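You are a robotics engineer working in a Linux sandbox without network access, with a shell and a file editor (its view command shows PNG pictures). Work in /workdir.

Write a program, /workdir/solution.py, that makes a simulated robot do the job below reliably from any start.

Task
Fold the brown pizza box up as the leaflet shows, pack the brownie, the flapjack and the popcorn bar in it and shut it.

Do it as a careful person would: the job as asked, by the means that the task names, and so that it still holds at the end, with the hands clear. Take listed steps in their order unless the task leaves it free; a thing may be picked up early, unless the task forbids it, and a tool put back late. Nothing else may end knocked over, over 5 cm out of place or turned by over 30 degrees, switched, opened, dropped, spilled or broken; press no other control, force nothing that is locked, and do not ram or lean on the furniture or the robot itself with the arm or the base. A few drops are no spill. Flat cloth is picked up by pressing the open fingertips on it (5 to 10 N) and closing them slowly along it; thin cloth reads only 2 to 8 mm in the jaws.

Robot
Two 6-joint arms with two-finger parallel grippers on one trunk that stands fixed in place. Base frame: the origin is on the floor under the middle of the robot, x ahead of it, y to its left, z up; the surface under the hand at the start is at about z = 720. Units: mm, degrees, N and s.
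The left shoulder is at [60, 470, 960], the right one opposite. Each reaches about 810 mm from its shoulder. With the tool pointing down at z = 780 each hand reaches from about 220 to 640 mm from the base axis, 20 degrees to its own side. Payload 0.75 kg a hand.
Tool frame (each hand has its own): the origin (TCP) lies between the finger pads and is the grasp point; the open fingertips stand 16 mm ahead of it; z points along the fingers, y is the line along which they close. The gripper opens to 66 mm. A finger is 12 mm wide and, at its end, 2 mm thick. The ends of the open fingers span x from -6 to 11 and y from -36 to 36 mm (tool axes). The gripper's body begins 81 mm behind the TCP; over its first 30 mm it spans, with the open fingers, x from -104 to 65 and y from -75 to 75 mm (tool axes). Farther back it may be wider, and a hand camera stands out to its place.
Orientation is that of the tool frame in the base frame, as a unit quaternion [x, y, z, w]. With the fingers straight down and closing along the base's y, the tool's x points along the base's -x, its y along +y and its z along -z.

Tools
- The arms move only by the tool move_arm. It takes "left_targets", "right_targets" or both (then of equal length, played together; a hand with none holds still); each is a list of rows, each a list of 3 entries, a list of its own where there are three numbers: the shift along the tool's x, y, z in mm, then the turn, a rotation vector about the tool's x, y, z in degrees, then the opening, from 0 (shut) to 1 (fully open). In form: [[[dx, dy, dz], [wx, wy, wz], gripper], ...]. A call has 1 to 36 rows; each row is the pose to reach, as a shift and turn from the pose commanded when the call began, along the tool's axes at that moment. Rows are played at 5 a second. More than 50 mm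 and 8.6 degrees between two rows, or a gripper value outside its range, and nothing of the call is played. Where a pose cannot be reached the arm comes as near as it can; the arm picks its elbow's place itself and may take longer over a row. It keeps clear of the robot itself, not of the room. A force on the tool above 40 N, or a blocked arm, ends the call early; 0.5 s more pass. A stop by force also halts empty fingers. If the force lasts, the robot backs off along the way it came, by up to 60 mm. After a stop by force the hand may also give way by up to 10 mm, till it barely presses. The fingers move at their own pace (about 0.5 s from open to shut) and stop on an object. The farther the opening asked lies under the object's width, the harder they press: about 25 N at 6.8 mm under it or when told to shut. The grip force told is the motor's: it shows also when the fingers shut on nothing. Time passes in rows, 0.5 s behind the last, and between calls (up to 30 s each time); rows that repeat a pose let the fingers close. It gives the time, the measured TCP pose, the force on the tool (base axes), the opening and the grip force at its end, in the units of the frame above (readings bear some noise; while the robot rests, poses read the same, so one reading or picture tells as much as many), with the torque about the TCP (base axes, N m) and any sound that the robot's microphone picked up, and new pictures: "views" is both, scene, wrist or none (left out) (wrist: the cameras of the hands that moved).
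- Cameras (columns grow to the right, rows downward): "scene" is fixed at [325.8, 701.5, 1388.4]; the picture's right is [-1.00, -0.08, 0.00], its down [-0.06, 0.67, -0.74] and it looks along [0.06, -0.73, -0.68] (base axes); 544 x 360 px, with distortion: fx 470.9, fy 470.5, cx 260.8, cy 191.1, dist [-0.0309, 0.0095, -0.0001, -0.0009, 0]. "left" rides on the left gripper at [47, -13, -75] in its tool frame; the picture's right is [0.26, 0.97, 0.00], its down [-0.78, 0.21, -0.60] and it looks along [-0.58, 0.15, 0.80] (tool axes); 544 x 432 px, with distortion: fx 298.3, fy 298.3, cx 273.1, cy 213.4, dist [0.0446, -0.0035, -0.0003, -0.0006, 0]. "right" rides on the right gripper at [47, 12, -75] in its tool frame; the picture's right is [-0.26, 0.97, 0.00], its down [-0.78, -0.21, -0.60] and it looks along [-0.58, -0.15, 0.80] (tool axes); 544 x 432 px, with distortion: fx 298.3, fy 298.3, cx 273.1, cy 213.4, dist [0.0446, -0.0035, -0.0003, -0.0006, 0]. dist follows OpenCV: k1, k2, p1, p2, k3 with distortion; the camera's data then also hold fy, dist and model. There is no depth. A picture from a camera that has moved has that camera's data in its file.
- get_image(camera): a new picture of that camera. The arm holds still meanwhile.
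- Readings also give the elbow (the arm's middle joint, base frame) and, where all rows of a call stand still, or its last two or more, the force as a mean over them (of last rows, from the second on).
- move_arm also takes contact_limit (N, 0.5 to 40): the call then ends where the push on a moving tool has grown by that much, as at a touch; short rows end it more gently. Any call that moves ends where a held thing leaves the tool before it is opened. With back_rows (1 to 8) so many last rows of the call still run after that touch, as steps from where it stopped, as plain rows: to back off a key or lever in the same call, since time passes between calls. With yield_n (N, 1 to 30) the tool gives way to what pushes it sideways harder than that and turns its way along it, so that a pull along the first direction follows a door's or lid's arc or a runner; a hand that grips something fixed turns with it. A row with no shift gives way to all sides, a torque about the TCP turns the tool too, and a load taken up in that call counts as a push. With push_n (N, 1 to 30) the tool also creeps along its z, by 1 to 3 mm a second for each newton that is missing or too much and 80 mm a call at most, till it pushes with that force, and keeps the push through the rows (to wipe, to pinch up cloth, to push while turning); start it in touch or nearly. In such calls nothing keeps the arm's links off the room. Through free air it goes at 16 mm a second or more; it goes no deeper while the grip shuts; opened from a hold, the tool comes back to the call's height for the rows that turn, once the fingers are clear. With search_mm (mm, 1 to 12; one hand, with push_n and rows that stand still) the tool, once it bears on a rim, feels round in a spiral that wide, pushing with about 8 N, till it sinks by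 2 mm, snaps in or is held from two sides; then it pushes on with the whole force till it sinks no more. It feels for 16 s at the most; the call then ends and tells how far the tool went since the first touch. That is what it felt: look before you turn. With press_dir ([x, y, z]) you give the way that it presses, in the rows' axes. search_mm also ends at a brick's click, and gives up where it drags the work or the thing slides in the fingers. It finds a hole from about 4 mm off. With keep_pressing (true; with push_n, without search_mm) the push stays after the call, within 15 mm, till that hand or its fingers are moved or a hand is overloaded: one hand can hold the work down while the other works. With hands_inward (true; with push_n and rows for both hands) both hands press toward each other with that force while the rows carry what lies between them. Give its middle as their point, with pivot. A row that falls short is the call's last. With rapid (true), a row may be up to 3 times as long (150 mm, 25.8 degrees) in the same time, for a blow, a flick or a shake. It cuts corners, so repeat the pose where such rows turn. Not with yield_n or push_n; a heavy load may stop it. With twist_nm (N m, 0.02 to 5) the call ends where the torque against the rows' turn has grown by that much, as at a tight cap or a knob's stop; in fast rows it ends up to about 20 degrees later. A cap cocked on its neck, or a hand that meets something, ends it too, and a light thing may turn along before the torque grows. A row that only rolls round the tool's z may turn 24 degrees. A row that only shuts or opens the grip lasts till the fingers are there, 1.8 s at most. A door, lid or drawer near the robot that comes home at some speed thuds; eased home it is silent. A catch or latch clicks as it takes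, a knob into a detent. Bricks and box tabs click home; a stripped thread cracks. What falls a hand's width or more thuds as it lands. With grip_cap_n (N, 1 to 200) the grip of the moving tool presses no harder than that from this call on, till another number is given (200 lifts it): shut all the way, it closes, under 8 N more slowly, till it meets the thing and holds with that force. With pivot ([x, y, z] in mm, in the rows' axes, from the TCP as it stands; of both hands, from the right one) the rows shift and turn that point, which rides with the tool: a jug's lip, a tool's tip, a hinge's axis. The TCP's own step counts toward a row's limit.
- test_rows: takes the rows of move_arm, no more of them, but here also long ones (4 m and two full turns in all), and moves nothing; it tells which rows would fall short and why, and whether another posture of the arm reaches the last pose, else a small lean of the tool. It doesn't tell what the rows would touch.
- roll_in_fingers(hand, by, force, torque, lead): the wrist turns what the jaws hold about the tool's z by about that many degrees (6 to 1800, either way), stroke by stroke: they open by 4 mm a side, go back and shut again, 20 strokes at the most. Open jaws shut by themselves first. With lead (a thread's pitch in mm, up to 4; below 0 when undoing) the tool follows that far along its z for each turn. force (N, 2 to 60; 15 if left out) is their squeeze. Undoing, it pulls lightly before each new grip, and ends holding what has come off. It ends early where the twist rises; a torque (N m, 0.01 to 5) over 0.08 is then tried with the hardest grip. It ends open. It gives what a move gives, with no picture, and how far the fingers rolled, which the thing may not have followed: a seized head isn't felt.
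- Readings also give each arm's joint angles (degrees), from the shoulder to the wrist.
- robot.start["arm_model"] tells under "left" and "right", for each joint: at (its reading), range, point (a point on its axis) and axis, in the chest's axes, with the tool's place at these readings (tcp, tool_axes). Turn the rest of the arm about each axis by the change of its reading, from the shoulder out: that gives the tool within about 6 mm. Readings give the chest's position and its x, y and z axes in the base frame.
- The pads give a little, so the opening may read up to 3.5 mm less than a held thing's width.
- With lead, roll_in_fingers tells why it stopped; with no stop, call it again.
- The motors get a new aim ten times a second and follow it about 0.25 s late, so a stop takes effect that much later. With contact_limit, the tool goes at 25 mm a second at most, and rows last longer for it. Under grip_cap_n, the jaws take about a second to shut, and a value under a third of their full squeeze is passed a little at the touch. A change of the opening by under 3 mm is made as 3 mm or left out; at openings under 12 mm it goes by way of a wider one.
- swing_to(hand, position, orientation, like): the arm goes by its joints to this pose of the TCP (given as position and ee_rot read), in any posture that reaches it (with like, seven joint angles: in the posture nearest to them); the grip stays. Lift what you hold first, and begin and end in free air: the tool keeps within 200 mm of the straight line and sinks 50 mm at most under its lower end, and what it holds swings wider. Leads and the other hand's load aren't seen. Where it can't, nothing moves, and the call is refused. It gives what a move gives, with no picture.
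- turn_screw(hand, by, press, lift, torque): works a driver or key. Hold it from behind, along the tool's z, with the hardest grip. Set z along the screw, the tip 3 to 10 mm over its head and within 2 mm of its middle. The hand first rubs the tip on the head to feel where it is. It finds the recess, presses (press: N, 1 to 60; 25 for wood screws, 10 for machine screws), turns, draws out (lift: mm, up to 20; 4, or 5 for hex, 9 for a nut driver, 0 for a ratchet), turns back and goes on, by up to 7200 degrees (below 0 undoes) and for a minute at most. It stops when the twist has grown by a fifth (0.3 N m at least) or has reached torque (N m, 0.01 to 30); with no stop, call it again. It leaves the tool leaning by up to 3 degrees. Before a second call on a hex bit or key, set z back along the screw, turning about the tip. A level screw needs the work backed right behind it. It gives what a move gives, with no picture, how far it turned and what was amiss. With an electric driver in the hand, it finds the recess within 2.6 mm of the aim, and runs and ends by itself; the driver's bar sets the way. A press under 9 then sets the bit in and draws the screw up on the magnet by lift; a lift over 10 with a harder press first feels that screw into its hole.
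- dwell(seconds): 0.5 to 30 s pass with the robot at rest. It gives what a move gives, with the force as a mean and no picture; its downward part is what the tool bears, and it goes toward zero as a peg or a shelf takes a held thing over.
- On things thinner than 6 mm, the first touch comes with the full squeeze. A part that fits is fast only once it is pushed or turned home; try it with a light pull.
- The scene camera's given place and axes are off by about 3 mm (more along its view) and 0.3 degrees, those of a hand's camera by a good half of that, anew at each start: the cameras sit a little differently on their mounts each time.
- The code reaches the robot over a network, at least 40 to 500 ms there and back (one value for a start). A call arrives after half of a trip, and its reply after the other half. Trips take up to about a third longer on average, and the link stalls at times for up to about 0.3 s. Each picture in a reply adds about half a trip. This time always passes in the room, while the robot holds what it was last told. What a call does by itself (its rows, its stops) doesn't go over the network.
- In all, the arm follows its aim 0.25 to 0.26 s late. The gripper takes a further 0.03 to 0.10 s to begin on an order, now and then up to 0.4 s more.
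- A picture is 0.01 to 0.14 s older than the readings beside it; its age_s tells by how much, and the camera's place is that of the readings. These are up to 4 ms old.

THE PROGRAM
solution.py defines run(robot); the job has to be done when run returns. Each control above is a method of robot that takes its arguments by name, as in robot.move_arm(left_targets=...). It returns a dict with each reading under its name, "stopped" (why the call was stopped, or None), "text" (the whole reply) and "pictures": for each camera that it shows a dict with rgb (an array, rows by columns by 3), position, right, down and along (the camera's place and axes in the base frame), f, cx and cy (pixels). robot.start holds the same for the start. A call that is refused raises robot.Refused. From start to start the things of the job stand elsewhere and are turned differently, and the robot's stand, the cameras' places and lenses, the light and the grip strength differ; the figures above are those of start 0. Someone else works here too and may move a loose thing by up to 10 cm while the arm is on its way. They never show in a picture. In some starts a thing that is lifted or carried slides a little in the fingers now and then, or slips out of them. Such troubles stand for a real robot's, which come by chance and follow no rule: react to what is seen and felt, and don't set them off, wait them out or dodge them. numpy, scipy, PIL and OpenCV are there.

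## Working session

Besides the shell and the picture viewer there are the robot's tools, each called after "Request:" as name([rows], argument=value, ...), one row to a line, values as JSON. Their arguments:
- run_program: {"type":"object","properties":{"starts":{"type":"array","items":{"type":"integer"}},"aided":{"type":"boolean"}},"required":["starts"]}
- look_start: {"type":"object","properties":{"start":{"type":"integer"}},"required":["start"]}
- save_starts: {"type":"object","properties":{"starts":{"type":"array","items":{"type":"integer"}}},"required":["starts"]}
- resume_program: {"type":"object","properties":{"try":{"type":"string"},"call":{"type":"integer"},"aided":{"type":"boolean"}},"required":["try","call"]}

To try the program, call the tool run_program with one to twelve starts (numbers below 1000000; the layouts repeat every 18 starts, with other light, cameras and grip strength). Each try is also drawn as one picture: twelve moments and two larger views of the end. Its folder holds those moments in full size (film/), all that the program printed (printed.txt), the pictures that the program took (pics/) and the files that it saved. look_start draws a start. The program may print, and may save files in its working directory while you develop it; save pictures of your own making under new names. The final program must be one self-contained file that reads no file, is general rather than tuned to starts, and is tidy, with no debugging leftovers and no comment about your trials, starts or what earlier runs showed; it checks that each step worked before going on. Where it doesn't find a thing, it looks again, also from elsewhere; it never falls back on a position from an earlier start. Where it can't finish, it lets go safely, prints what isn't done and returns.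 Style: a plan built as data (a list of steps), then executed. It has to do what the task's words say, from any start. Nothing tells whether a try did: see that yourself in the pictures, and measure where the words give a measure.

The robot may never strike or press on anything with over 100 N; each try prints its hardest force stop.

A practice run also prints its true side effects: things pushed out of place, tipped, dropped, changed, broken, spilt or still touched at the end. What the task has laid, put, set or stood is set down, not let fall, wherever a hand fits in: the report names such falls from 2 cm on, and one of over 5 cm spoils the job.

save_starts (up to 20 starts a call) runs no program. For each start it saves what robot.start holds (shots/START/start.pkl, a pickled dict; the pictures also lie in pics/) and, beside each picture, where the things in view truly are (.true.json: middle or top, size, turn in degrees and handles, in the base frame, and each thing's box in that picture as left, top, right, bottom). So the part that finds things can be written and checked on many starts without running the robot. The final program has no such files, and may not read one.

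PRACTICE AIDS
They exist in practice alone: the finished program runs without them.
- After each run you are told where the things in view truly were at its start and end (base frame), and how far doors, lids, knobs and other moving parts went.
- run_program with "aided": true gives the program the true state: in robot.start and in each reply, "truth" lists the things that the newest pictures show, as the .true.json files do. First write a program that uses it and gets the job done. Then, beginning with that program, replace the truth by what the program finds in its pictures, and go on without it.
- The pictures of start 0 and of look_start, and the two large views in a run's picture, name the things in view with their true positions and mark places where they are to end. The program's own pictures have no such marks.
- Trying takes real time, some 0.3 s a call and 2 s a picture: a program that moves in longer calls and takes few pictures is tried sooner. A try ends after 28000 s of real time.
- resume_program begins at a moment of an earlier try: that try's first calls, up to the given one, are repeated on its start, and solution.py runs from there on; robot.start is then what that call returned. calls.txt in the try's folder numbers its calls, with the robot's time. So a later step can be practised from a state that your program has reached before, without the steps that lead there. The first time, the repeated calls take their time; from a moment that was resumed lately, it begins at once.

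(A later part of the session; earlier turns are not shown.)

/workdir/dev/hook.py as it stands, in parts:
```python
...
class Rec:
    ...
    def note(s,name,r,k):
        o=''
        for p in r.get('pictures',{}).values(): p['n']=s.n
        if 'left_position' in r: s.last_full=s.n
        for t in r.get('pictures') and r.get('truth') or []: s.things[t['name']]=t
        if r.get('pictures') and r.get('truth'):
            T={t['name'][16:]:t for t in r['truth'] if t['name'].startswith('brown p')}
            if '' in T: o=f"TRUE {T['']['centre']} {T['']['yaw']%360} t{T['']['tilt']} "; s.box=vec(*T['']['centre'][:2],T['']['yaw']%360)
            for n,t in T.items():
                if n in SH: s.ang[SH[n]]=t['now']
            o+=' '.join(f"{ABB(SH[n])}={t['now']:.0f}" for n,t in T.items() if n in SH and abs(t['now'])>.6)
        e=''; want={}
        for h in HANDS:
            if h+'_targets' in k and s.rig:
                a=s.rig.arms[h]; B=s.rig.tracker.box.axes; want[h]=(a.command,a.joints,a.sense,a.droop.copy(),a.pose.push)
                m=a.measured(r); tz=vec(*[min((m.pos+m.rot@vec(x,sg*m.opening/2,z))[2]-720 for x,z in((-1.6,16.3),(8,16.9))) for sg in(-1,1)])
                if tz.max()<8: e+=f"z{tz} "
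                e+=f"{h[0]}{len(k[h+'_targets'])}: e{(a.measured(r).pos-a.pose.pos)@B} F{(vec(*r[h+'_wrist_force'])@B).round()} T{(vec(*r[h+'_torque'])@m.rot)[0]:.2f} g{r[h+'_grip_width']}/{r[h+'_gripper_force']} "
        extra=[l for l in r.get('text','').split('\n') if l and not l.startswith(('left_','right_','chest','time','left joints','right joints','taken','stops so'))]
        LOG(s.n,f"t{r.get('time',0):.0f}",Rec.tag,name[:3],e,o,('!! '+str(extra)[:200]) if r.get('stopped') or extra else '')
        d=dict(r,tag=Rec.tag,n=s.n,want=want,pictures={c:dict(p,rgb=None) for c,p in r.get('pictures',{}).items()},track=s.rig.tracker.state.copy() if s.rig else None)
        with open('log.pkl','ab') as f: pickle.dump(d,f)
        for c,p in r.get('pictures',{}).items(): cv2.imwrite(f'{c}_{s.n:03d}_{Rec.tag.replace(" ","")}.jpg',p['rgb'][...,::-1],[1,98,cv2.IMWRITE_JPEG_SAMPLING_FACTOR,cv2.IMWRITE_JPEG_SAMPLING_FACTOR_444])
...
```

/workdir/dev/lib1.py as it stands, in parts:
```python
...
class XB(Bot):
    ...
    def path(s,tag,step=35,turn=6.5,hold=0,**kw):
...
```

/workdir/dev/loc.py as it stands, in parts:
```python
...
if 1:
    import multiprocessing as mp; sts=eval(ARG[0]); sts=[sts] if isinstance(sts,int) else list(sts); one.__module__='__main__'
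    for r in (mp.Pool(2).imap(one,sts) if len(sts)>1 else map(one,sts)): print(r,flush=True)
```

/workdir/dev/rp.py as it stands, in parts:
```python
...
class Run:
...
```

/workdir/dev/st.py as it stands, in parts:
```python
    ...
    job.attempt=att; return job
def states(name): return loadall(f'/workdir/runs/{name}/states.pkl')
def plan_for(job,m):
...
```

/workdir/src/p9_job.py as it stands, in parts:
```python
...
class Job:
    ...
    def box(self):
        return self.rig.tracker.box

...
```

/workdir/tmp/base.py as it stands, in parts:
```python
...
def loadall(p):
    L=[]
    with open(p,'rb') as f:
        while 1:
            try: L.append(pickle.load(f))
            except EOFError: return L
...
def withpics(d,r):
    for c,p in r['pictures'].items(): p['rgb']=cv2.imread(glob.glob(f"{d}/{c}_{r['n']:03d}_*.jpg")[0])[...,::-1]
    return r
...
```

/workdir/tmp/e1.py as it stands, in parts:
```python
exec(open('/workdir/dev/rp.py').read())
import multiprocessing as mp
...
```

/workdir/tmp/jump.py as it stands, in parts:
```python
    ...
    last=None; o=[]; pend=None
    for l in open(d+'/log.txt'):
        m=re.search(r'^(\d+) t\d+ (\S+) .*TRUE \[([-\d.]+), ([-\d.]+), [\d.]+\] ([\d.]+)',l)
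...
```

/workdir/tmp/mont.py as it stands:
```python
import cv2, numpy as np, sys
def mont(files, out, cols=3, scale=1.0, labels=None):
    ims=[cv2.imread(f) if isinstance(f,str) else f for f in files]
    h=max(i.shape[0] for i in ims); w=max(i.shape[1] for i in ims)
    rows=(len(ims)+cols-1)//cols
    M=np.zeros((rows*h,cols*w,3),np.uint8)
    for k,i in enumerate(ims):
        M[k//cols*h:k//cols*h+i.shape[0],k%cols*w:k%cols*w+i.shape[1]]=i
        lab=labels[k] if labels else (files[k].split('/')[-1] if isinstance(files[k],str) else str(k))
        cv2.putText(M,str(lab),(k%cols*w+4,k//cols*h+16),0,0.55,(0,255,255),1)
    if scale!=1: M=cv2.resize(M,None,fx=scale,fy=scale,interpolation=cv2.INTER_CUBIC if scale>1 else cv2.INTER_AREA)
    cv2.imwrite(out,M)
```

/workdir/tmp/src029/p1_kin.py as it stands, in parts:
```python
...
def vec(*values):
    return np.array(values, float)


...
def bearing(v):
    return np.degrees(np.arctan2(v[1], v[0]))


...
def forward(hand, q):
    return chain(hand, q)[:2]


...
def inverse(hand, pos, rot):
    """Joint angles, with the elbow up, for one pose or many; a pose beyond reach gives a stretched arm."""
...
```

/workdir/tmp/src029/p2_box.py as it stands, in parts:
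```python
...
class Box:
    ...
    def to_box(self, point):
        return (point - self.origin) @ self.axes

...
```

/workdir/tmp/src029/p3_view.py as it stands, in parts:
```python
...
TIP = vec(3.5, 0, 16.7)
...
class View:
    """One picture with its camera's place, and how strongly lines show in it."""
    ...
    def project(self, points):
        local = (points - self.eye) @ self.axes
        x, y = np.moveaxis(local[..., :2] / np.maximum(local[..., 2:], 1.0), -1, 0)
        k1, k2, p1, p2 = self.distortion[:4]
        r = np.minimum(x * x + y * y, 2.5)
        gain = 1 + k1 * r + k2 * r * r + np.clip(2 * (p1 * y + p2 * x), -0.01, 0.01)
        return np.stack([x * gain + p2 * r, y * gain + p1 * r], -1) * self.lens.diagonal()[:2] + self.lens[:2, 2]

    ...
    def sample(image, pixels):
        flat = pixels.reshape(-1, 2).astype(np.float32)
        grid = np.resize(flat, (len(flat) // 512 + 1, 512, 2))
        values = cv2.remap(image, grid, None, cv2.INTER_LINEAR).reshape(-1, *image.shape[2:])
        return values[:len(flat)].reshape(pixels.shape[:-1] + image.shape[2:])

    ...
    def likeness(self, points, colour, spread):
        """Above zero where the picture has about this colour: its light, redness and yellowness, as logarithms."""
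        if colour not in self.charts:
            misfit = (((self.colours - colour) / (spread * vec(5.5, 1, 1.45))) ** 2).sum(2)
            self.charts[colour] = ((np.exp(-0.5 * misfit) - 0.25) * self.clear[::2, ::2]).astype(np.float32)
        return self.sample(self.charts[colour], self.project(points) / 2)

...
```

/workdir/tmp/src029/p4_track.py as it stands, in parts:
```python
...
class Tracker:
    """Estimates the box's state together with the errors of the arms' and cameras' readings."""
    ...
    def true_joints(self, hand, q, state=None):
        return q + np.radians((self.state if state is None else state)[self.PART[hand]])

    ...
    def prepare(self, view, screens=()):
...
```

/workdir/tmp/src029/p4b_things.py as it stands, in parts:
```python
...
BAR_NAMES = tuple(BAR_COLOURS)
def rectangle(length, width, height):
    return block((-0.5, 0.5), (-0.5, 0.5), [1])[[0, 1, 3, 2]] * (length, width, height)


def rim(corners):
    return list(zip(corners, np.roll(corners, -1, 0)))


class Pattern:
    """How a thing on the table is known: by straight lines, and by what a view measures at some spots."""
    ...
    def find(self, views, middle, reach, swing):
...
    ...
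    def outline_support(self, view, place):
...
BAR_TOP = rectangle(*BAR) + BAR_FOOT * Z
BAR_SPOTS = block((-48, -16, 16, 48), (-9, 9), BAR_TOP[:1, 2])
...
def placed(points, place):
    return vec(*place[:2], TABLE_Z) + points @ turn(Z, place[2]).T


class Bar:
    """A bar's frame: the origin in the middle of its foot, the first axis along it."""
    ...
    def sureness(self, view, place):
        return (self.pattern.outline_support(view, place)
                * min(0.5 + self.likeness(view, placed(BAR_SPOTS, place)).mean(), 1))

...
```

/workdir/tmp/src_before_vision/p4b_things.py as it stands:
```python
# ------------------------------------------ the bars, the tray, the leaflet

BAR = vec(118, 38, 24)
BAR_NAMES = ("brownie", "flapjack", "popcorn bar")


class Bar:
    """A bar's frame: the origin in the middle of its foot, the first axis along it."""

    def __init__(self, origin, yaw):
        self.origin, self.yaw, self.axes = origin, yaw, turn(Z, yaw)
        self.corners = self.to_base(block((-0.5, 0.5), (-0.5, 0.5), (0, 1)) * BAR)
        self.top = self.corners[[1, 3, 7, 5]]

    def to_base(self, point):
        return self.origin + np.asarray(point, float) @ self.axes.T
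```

```bash
cd /workdir; sed -n 1,106p src/p4b_things.py; python3 - <<'E'
import sys,glob; sys.path.insert(0,'tmp')
from mont import *
f=[glob.glob(f'runs/028_start{s}/left_{n}_*')[0] for s,n in((22,719),(22,732),(22,738),(26,730),(26,744),(26,752))]
mont([cv2.resize(cv2.imread(i),None,fx=.7,fy=.7) for i in f],'tmp/a.png',3,1,[x[9:] for x in f])
E
```

```text
# ------------------------------------------ the bars, the tray, the leaflet

BAR, BAR_FOOT = vec(118, 38, 24), 3.5
BAR_COLOURS = {"brownie": (4.1, 0.10, 0.0), "flapjack": (4.7, 0.21, 0.47), "popcorn bar": (5.0, 0.03, 0.22)}
BAR_NAMES = tuple(BAR_COLOURS)


def rectangle(length, width, height):
    return block((-0.5, 0.5), (-0.5, 0.5), [1])[[0, 1, 3, 2]] * (length, width, height)


def rim(corners):
    return list(zip(corners, np.roll(corners, -1, 0)))


class Pattern:
    """How a thing on the table is known: by straight lines, and by what a view measures at some spots."""

    def __init__(self, lines, spots):
        knots = [np.linspace(a, b, int(np.sqrt(np.linalg.norm(b - a) / 7)) + 1) for a, b in lines]
        self.lines = np.array([pair for line in knots for pair in zip(line, line[1:])])
        self.spots, self.size = spots, np.linalg.norm(self.lines[..., :2], axis=-1).max()

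    def scores(self, views, places, slack):
        signs = self.spots + [(partial(View.evidence, slack=slack), self.lines)] * (slack < 8)
        return sum(place_scores(partial(measure, view), points, places) for view in views for measure, points in signs)

    def find(self, views, middle, reach, swing):
        """Likely places within so many mm and degrees of `middle`, best first, each with its score."""
        step, found = max(reach / 22, 5), []
        places = places_around(middle, reach, swing, step, np.degrees(1.3 * step / self.size))
        for place in best_apart(places, self.scores(views, places, step), (1, 1, np.radians(self.size)), 3 * step, 4):
            for fine in (step / 2.5, step / 6):
                angle = np.degrees(fine / self.size)
                places = places_around(place, 4 * fine, 3.5 * angle, fine, angle)
                scores = self.scores(views, places, fine)
                place = places[scores.argmax()]
            found.append((place, scores.max() / len(self.lines)))
        return sorted(found, key=lambda item: -item[1])

    def outline_support(self, view, place):
        """From 0 to 1: how surely the view shows all the lines of the thing in this place."""
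        points = placed(np.linspace(self.lines[:, 0], self.lines[:, 1], 9, axis=1), place)
        pixels = view.project(np.stack([points, points], 1))
        shown = view.sample(view.clear, pixels[:, 0, ::4]).all(1)
        normals = stroke_normals(pixels)[:, None, None]
        peaks = np.max([view.peaks(pixels + off * normals, np.zeros(len(points), bool), 2) for off in (-2, 0, 2)], 0)
        return peaks[shown].sum() / max(shown.sum(), 0.8 * len(shown))


def on_leaflet(*points):
    """Points given across and up the leaflet's leaning page, in the frame of its stand."""
    return np.array([(across, up * sin(30) - 92, up * cos(30) + 3) for across, up in points])


BAR_TOP = rectangle(*BAR) + BAR_FOOT * Z
BAR_SPOTS = block((-48, -16, 16, 48), (-9, 9), BAR_TOP[:1, 2])
ON_TRAY = dict(zip(BAR_NAMES, (-70 * Y, 0 * Y, 70 * Y)))
TRAY_RIM = rectangle(160, 220, 7)
TRAY = Pattern(rim(TRAY_RIM) + [line for shift in ON_TRAY.values() for line in rim(BAR_TOP + shift)],
               [(partial(View.likeness, colour=BAR_COLOURS[name], spread=0.1), BAR_SPOTS[[0, 3, 4, 7]] + shift)
                for name, shift in ON_TRAY.items()])
PAGE = on_leaflet((-210, -4), (210, -4), (210, 305), (-210, 305))
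DRAWINGS = [*product((-152, -51, 48, 152), (138, 220)), (-154, 52), (-26, 48), (126, 44)]
LEAFLET = Pattern(rim(PAGE) + [on_leaflet((-203, up), (203, up)) for up in (94, 183, 273)]
                  + [on_leaflet((across, 94), (across, 273)) for across in (-102, 0, 102)],
                  [(View.browner, np.array([on_leaflet(middle, np.add(middle, beside)) for middle in DRAWINGS
                                            for beside in product((-46, 46), (-28, 28))]))])


def placed(points, place):
    return vec(*place[:2], TABLE_Z) + points @ turn(Z, place[2]).T


class Bar:
    """A bar's frame: the origin in the middle of its foot, the first axis along it."""

    def __init__(self, place, usual_colour, views):
        """Learns the bar's colour from these views."""
        self.put(place)
        pixels = [view.project(placed(BAR_SPOTS, place)) for view in views]
        colours = np.vstack([view.sample(view.colours, at / 2)[view.sample(view.clear, at) > 0]
                             for view, at in zip(views, pixels)] + [usual_colour])
        self.likeness = partial(View.likeness, colour=tuple(np.median(colours, 0)), spread=0.07)
        self.pattern = Pattern(rim(BAR_TOP), [(self.likeness, BAR_SPOTS)])

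    def put(self, place):
        self.place, self.origin, self.axes = place, placed(BAR_FOOT * Z, place), turn(Z, place[2])
        self.top = placed(BAR_TOP, place)

    def to_base(self, point):
        return self.origin + np.asarray(point, float) @ self.axes.T

    def sureness(self, view, place):
        return (self.pattern.outline_support(view, place)
                * min(0.5 + self.likeness(view, placed(BAR_SPOTS, place)).mean(), 1))

    def locate(self, view, reach, sure=0.7):
        """Finds the bar within `reach` mm of where it was; tells whether it did."""
        for place, _ in self.pattern.find([view], self.place, reach, 90):
            if self.sureness(view, place) > sure:
                self.put(place)
                return True
        return False
```

View /workdir/tmp/a.png

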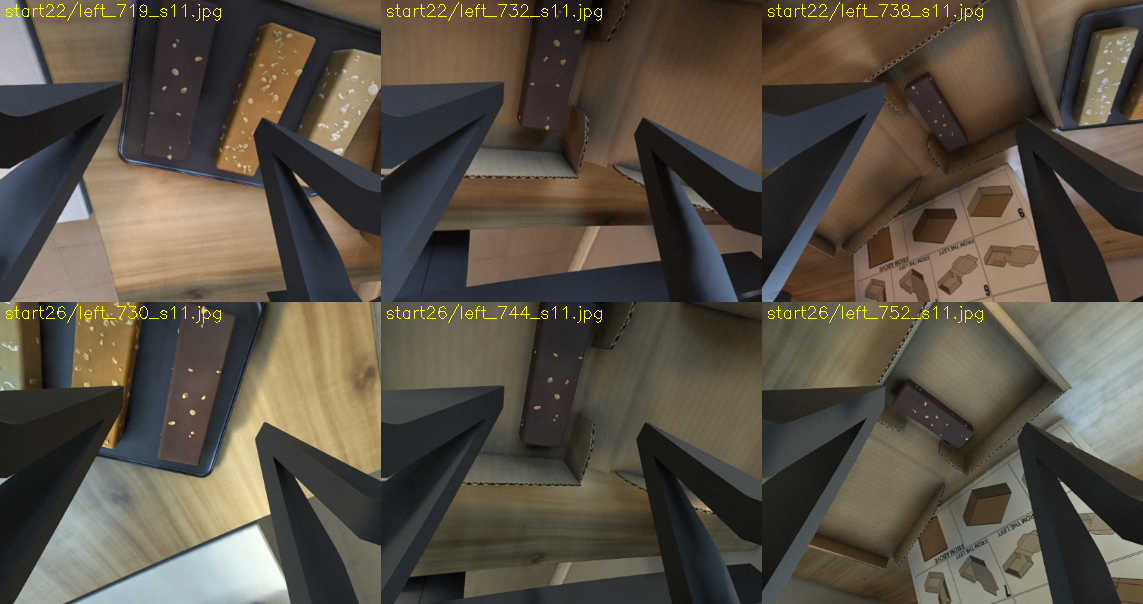

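```bash
cd /workdir; grep -n -A14 -E "def (likeness|colours|browner|peaks|prepare)" src/p3_view.py src/p4_track.py | cut -d- -f3- | cut -c1-150 | grep -v '^$' | head -70; grep -n "colours" src/p3_view.py; cat dev/rp.py | cut -c1-200; sed -n 1,12p tmp/pk.py | cut -c1-200
```

```text
src/p3_view.py:111:    def peaks(self, pixels, dark, strictness=1):
        """From 0 to 1: how surely a line lies right on each stroke."""
        ways = vec(-5, -3.5, 3.5, 5, -1, 0, 1)[:, None] * stroke_normals(pixels)[:, None]
        level = np.nan_to_num(self.strength(pixels[:, None] + ways[:, :, None, None], dark[:, None]))
        return conviction(np.maximum(level[:, 4:].max(1) - 0.5 * level[:, :4].mean(1), 0) / strictness)
    def chart(self, tolerance):
        """For twelve directions, at half size: how much likelier a line runs near a pixel than around it."""
        if 0 not in self.charts:
            small = cv2.resize(np.dstack([*self.slopes, self.bends[0]]), None, fx=0.5, fy=0.5)
            layers = []
            for nx, ny in ((-sin(angle), cos(angle)) for angle in range(0, 180, 15)):
                brush = cv2.warpAffine(np.ones((1, 7), np.float32), np.array([[ny, nx, 3 - 3 * ny], [-nx, ny, 3 + 3 * nx]]), (7, 7))
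                mix = block_diag(np.kron([[nx], [ny]], np.eye(3)), [[nx * nx], [2 * nx * ny], [ny * ny]])
                lines = cv2.filter2D(small @ mix.astype(np.float32), -1, brush / brush.sum())
src/p3_view.py:147:    def likeness(self, points, colour, spread):
        """Above zero where the picture has about this colour: its light, redness and yellowness, as logarithms."""
        if colour not in self.charts:
            misfit = (((self.colours - colour) / (spread * vec(5.5, 1, 1.45))) ** 2).sum(2)
            self.charts[colour] = ((np.exp(-0.5 * misfit) - 0.25) * self.clear[::2, ::2]).astype(np.float32)
        return self.sample(self.charts[colour], self.project(points) / 2)
src/p3_view.py:154:    def browner(self, pairs):
        """Above zero where the first point of a pair shows darker and warmer than the second."""
        pixels = self.project(pairs)
        brown = self.sample(self.colours @ np.float32([-2, 6, 5]), pixels / 2)
        return (np.clip(brown[..., 0] - brown[..., 1], -0.3, 1) - 0.25) * self.sample(self.clear, pixels).all(-1)
def stroke_normals(pixels):
    return unit(pixels[:, 0, -1] - pixels[:, 0, 0])[:, ::-1] * (-1, 1)
def conviction(strength):
    return strength ** 3 / (strength ** 3 + 2.5 ** 3)
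src/p4_track.py:101:    def prepare(self, view, screens=()):
        self.aim(view, self.state, np.zeros(6))
        shapes = [PLATFORM_BLOCK, *screens]
        for hand in HANDS:
            pieces = arm_shapes(hand, self.true_joints(hand, view.joints[hand]), view.opening[hand])
            shapes += pieces[:2] if hand == view.name else pieces
        view.cover(shapes)
        return view
    @staticmethod
    def strokes_in(view, box, panels=None):
        """The strokes that the view shows: their numbers, middles and pixels, and which are dark lines."""
        rims, dark = STROKES.seen_from(box, view.eye)
        chosen = np.arange(len(dark)) if panels is None else np.flatnonzero(panels[STROKES.panel])
        points = STROKES.place(box, rims, chosen)
43:        self.colours = cv2.blur(np.dstack([light, red - green, green - blue]), (5, 5))[::2, ::2].copy()
150:            misfit = (((self.colours - colour) / (spread * vec(5.5, 1, 1.45))) ** 2).sum(2)
157:        brown = self.sample(self.colours @ np.float32([-2, 6, 5]), pixels / 2)
# replay helpers for the new look format
exec(open('/workdir/tmp/base.py').read())
ABB=lambda n:''.join(w[0] for w in n.split()).upper() if ' ' in n else n
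class Run:
    def __init__(s,name):
        s.d=f'/workdir/runs/{name}'; s.log={r['n']:r for r in loadall(s.d+'/log.pkl')}; s.looks=loadall(s.d+'/looks.pkl'); s.name=name
    def tracker(s,L,key='prior'):
        t=Tracker(L['mounts']); t.state,t.spread=L[key][0].copy(),L[key][1].copy(); return t
    def views(s,L,t):
        out=[]; scr=[]
        for p in L['bars'].values():
            b=Bar.__new__(Bar); b.put(p); scr.append(np.vstack([b.top,b.top-BAR*Z]))
        for name,n,base in L['views']:
            r=dict(s.log[n]); r['pictures']={name:dict(r['pictures'][name])}; out.append(t.prepare(View(name,{**s.log[base],**withpics(s.d,r)}),scr))
        return out
    def show(s,k,key='post',t=None,sc=1,cols=3):
        L=s.looks[k]; t=t or s.tracker(L,key); vs=s.views(L,t); mont([overlay(t,v,sc=sc) for v in vs],'/workdir/tmp/a.png',cols,1,[f'{v[0]} {v[1]}' for v in L['views']])
def errs(box,ang,lim=4): return {ABB(k):(round(box[k]),round(a)) for k,a in ang.items() if abs(box[k]-a)>lim}
import sys; ARG=sys.argv[1:]
exec(open('/workdir/dev/sim.py').read()); exec(open('/workdir/dev/oracle.py').read()); np.set_printoptions(precision=0)
for st in range(18):
    s=Sim(st); s.last_y=-999; job=Job(s); job.sim=s; oracle_survey(job); o=[]
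    for n in BAR_NAMES:
        m=Pack(n,-40); m.done(job); solid,card=job.obstacles(job.box,True); a=job.rig.arms['left']; E=[]
        for h,how in list(m.choices(job.box))[::2]:
            P=m.poses(job.box,*how)[:2]; E.append((job.room.ease(a,P,solid,card),a.leeway(P),min(clearance(h,p,solid) for p in P)))
        o.append(f'{sum(e[0]>1 for e in E)}:{np.array(max(E))}')
    print(st,*o)
```

```bash
cd /workdir; cat > tmp/bb.py <<'E'
exec(open('/workdir/dev/rp.py').read())
np.set_printoptions(precision=2,suppress=True,linewidth=200)
import re
def cases(pat):
  for d in sorted(glob.glob('runs/'+pat)):
    R=Run(d[5:]); S=loadall(d+'/states.pkl')[-1]; cnt={}
    for l in open(d+'/log.txt'):
        m=re.search(r'bar (\d+) (\d+) (\w+) \[([^]]*)\] \[([^]]*)\]',l)
        if not m: continue
        n=int(m[1]); r=R.log[n]; name=BAR_NAMES[int(r['tag'][1:])-11]; p=np.array(m[4].split(),float)
        t=Tracker(S['track'][2]); t.state=r['track']; base=max(k for k in R.log if k<=n and 'left_position' in R.log[k])
        v=t.prepare(View('left',{**R.log[base],**withpics(R.d,dict(r,pictures={'left':dict(r['pictures']['left'])}))}))
        T=[x for x in r['truth'] if x['name']==name]; true=vec(*T[0]['centre'][:2],T[0]['yaw']) if T else p
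        yield d[9:],n,name,Bar(p,S['bars'][name][1],[]),v,int(m[2]),true,abs(t.box.to_box(vec(*p[:2],720))[:2]).max()<90
if __name__=='__main__' and 'ONLY' not in globals():
  for d,n,name,b,v,reach,true,inbox in cases('028*'):
    if inbox and (name=='brownie' or reach>30) and n not in(750,752,754,756,762,764,766,768):
        pl=b.pattern.find([v],b.place,reach,90)[0][0]; c=np.median(v.sample(v.colours,v.project(placed(BAR_SPOTS,pl))/2),0)
        print(d,n,name[:4],reach,'off',((pl-true+90)%180-90).round(),'out %.2f like %.2f'%(b.pattern.outline_support(v,pl),b.likeness(v,placed(BAR_SPOTS,pl)).mean()),c-b.likeness.keywords['colour'])
E
export OMP_NUM_THREADS=1; python3 tmp/bb.py
```

```text
start18 553 brow 30 off [-3.  2. -0.] out 0.81 like 0.60 [-0.09  0.02  0.01]
start21 484 brow 30 off [-2. -1. -0.] out 0.81 like 0.34 [-0.27  0.04  0.01]
start22 732 brow 30 off [ 1. -1. -1.] out 0.76 like -0.05 [-0.31  0.09  0.09]
start22 734 brow 170 off [-61.  72.  -3.] out 0.07 like -0.03 [-0.54 -0.04  0.12]
start22 736 brow 170 off [27. 77. 13.] out 0.00 like 0.00 [-4.17 -0.1   0.08]
start22 738 brow 170 off [-65.  88. -14.] out 0.22 like 0.00 [-0.39 -0.08  0.04]
start22 740 brow 170 off [29. 49. 18.] out 0.03 like -0.08 [-4.17 -0.1   0.08]
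start22 748 brow 30 off [-1. -2.  0.] out 0.91 like -0.18 [-0.28  0.14  0.1 ]
start23 624 brow 30 off [-5.  2.  1.] out 0.74 like -0.05 [-0.53 -0.06 -0.01]
start25 435 brow 30 off [15.  1.  1.] out 0.65 like 0.13 [-0.41 -0.04 -0.01]
start26 744 brow 30 off [-16.  -0.  -0.] out 0.73 like -0.02 [-0.52 -0.07 -0.01]
start26 746 brow 170 off [-10.   1.  -2.] out 0.93 like 0.06 [-0.39 -0.07 -0.05]
start26 748 brow 170 off [-6.  1.  1.] out 0.91 like 0.04 [-0.43 -0.07 -0.05]
start26 760 brow 30 off [-5. -0. -1.] out 0.91 like 0.01 [-0.41 -0.09 -0.05]
start28 420 brow 30 off [-2.  5. -1.] out 0.96 like 0.40 [-0.28  0.02  0.02]
start29 483 brow 30 off [-2.  1.  0.] out 0.81 like 0.61 [-0.11  0.    0.01]
start33 423 brow 30 off [ 6.  3. -0.] out 0.62 like 0.29 [-0.15  0.06  0.05]
start35 596 brow 30 off [-8. -2.  2.] out 0.69 like 0.35 [-0.18 -0.03 -0.  ]
```

```bash
cd /workdir; awk '/STEP 11/,/STEP 12/' runs/028_start23/out.txt | cut -c1-150; cat > tmp/bb2.py <<'E'
ONLY=1
exec(open('/workdir/tmp/bb.py').read())
import multiprocessing as mp
def one(pat):
  g=np.random.default_rng(0); o=[]
  for d,n,name,b,v,reach,true,inbox in cases(pat):
    p0=b.place+(np.r_[g.uniform(-70,70,2),g.uniform(-40,40)])
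    for sp in(.07,.11,.15):
        b.likeness=partial(View.likeness,colour=b.likeness.keywords['colour'],spread=sp); b.pattern=Pattern(rim(BAR_TOP),[(b.likeness,BAR_SPOTS)]); v.charts.pop(b.likeness.keywords['colour'],0)
        good=bad=0
        for pl,_ in b.pattern.find([v],p0,170,90):
            s=b.sureness(v,pl); e=pl-true
            if np.linalg.norm(e[:2])<22 and abs((e[2]+90)%180-90)<8: good=max(good,s)
            else: bad=max(bad,s)
        o.append((name,inbox,sp,good,bad,d,n))
  return o
O=sum(mp.Pool(2).map(one,[d[5:] for d in glob.glob('runs/028*')]),[])
for name in BAR_NAMES:
  for ib in(False,True):
    for sp in(.07,.11,.15):
        A=np.array([o[3:5] for o in O if o[:3]==(name,ib,sp)]); print(name,ib,sp,len(A),'good',np.sort(A[:,0])[:11],'bad',np.sort(A[:,1])[::-1][:4])
E
export OMP_NUM_THREADS=1; time python3 tmp/bb2.py
```

```text
STEP 11 t1542
LOST@105/3
572 ! the box is no longer where it was
LOST@106/36
bar 599 30 False [437.4 241.9 135.3] [0. 0. 0.] 0.00
601 Carry [357. -51. 183.] 
601 Pack  [ -94. -288.]
608 Pack  [ 4. 48.]
STEP 12 t1654
brownie False 0.07 14 good [0.   0.48 0.67 0.74 0.81 0.89 0.91 0.92 0.95 0.98 0.99] bad [0.8  0.72 0.61 0.59]
brownie False 0.11 14 good [0.   0.54 0.74 0.74 0.81 0.89 0.91 0.92 0.95 0.98 0.98] bad [0.78 0.76 0.69 0.62]
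brownie False 0.15 14 good [0.   0.56 0.72 0.74 0.81 0.83 0.89 0.91 0.95 0.98 0.98] bad [0.8  0.77 0.7  0.62]
brownie True 0.07 28 good [0.   0.   0.   0.   0.   0.   0.   0.   0.   0.33 0.36] bad [0.66 0.65 0.53 0.41]
brownie True 0.11 28 good [0.   0.   0.   0.46 0.51 0.51 0.52 0.54 0.56 0.58 0.6 ] bad [0.73 0.7  0.7  0.65]
brownie True 0.15 28 good [0.   0.61 0.61 0.61 0.62 0.69 0.7  0.71 0.72 0.72 0.74] bad [0.92 0.77 0.7  0.66]
flapjack False 0.07 9 good [0.52 0.71 0.72 0.75 0.83 0.94 0.96 0.99 1.  ] bad [0.75 0.55 0.52 0.48]
flapjack False 0.11 9 good [0.54 0.81 0.83 0.83 0.83 0.94 0.99 1.   1.  ] bad [0.78 0.6  0.6  0.55]
flapjack False 0.15 9 good [0.54 0.83 0.83 0.83 0.83 0.94 0.99 1.   1.  ] bad [0.8  0.63 0.6  0.57]
flapjack True 0.07 8 good [0.54 0.55 0.56 0.62 0.65 0.78 0.78 0.92] bad [0.49 0.43 0.41 0.35]
flapjack True 0.11 8 good [0.64 0.66 0.69 0.7  0.72 0.81 0.83 0.92] bad [0.64 0.62 0.55 0.49]
flapjack True 0.15 8 good [0.69 0.71 0.72 0.73 0.78 0.81 0.83 0.92] bad [0.69 0.67 0.67 0.58]
popcorn bar False 0.07 9 good [0.7  0.7  0.71 0.77 0.78 0.8  0.83 0.83 0.83] bad [0.55 0.53 0.51 0.51]
popcorn bar False 0.11 9 good [0.   0.73 0.82 0.83 0.83 0.83 0.83 0.83 0.83] bad [0.58 0.55 0.54 0.5 ]
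popcorn bar False 0.15 9 good [0.   0.   0.68 0.73 0.83 0.83 0.83 0.83 0.83] bad [0.6  0.58 0.55 0.52]
popcorn bar True 0.07 8 good [0.   0.47 0.6  0.62 0.69 0.76 0.78 0.8 ] bad [0.54 0.36 0.3  0.28]
popcorn bar True 0.11 8 good [0.   0.54 0.63 0.69 0.76 0.8  0.82 0.82] bad [0.65 0.53 0.48 0.42]
popcorn bar True 0.15 8 good [0.   0.   0.   0.54 0.62 0.68 0.78 0.82] bad [0.68 0.67 0.65 0.56]
real	0m32.608s
user	1m1.360s
sys	0m0.755s
```

```bash
cd /workdir; cat > tmp/f.sh <<'E'
awk -v a=$2 -v b=$3 '$2 ~ /^t[0-9]/ {on=($1+0>=a && $1+0<=b)} on' runs/$1/log.txt | sed -E "s/(${4:-zzz})=[-0-9]* ?//g; s/t[0-9]+ s[0-9]+ //; s/\. / /g; s/\.0([],]| t)/\1/g; s/ +/ /g; s/ T-?[0-9.]+//; s/; the commanded.*//" | awk '{k=$0; sub(/^[0-9]+ get /,"",k); if(length(k)!=length(p) || $2!="get") print; p=k}' | cut -c1-150
E
bash tmp/f.sh 028_start23 562 596 'NS|FS|FFE|NFE|NBE|FBE|front|top|inner|NW|FW'
```

```text
562 mov z[2.6 2.6] l7: e[0.2 1.8 0.9] F[ 0 -2 17.] g0.0/23.8 
563 mov r4: e[-0.5 -1.8 0.5] F[-1 -1 4.] g66.0/0.0 
564 mov r36: e[-1.3 2.1 -2.3] F[ 6 7 -1.] g66.0/0.0 
565 mov r13: e[-0.9 0.9 -3.9] F[ 6 7 -2.] g66.0/0.1 
566 mov r17: e[-0.5 1.2 -1.1] F[ 0 -1 -5.] g66.0/0.1 
567 mov l9: e[ 1.4 -0.6 -6 ] F[-1 -0 -4.] g66.0/0.0 
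568 get TRUE [381, -65, 721] 181 t0 flap=103 back=28 
570 mov l32: e[-0.7 -0.7 0.5] F[-9 12 -0.] g66.0/0.1 
571 get TRUE [381, -65, 721] 181 t0 flap=103 lid=-1 back=28 
 104 EST [383.7 -64.9 180.9] back=28 flap=104 sup 0.82/309 3.5s
== 555 Lid back=28
== STEP 11 t1542
573 mov l11: e[1.3 2.9 3.9] F[-1 0 3.] g66.0/0.0 
574 get TRUE [381, -65, 721] 181 t0 flap=103 lid=-1 back=28 
bar 574 30 True [431.1 243.7 133.1] [ 3.2 -1 1.8] 0.99
575 mov l4: e[-1.8 1.6 0 ] F[ 9 -6 2.] g55.6/0.0 
576 mov l4: e[-2.3 0.4 0.8] F[ 6 -4 3.] g55.6/0.0 
577 mov l9: e[-3.3 0.4 0.4] F[ 2 -1 4.] g32.2/3.7 
578 mov l1: e[-1.3 -1 -3.4] F[-9 7 -7.] g32.0/4.0 
579 mov l28: e[ 0.1 -2.4 -5.1] F[ 4 -9 1.] g32.0/4.2 
580 get TRUE [373, -93, 721] 176 t0 back=28 flap=103 
 105 EST [383.7 -64.9 180.9] back=28 flap=104 sup 0.14/70 0.2s
== LOST@105/3
== 572 ! the box is no longer where it was
582 mov l1: e[ 1 -1.7 -6.8] F[-3 8 -6.] g32.0/4.6 
583 mov l25: e[-0.7 0.1 -0.4] F[-10 7 -4.] g32.0/4.1 
584 mov l5: e[-0.1 0.4 1.3] F[ 3 -1 2.] g32.0/4.0 
585 mov l5: e[-3 0.7 0.8] F[ 9 -5 5.] g32.0/4.2 
586 mov l15: e[-1.3 -0.8 -1.2] F[ 0 1 -6.] g65.5/0.1 
587 mov l5: e[-1.6 -0.1 1.6] F[-3 1 -4.] g65.5/0.1 
588 swi 
589 mov r5: e[-3 1.4 4.8] F[-4 -1 -2.] g66.0/0.0 
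590 swi 
591 get TRUE [389, -24, 721] 203 t0 flap=103 lid=-2 back=29 
 106 EST [383.7 -64.9 180.9] back=28 flap=104 sup 0.10/86 2.3s
== LOST@106/36
594 mov l1: e[ 0.2 0.4 -0.5] F[-0 1 -4.] g65.5/0.2 r1: e[-0.5 -0.3 0.5] F[-4 -2 0.] T0.00 g66.0/0.1 
595 mov l11: e[0.9 0.6 0.7] F[ 1 0 -4.] g65.5/0.0 
596 get TRUE [389, -24, 721] 203 t0 flap=103 lid=-2 
```

```bash
cd /workdir; cat > tmp/q5.py <<'E'
exec(open('/workdir/dev/rp.py').read())
for d in sorted(glob.glob('runs/028*')):
    R=Run(d[5:]); o=[]; L=[l for l in R.log.values() if l['tag'] in('s11','s12','s13') and 'left' in l['want']]
    for a,b,c in zip(L,L[1:],L[2:]):
        if all(25<l['left_grip_width']<42 for l in(a,b,c)) and np.linalg.norm(np.subtract(b['left_position'],c['left_position']))>120 and a['left_position'][2]<790:
            t=Tracker({}); t.state=b['track']; qa,qb,qc=(t.true_joints('left',l['want']['left'][1]) for l in(a,b,c)); pb,rb=forward('left',qb); pc,rc=forward('left',qc); pa,ra=forward('left',qa)
            foot=(placed(rectangle(118,38,3.5),vec(*(pa+ra@TIP)[:2],bearing(ra[:,0])))-pa)@ra; qb=inverse('left',vec(*pb[:2],pc[2]),rb)
            P=[forward('left',qb+s*(qc-qb)) for s in np.linspace(0,1,21)]; o.append((c['n'],round(min((p+foot@r.T)[:,2].min() for p,r in P)-720)))
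    print(d[9:],o)
E
python3 tmp/q5.py
```

```text
start18 [(545, 69), (560, 70), (577, 71)]
start21 [(476, 71), (491, 71), (506, 71)]
start22 [(724, 71)]
start23 [(579, 39), (616, 51), (631, 69), (646, 71)]
start25 [(427, 59), (442, 71), (457, 71)]
start26 [(735, 47)]
start28 [(412, 68), (427, 71), (442, 71)]
start29 [(475, 63), (490, 71), (505, 71)]
start30 []
start33 [(415, 71), (430, 71), (445, 71)]
start34 []
start35 [(588, 71), (606, 70), (621, 68)]
```

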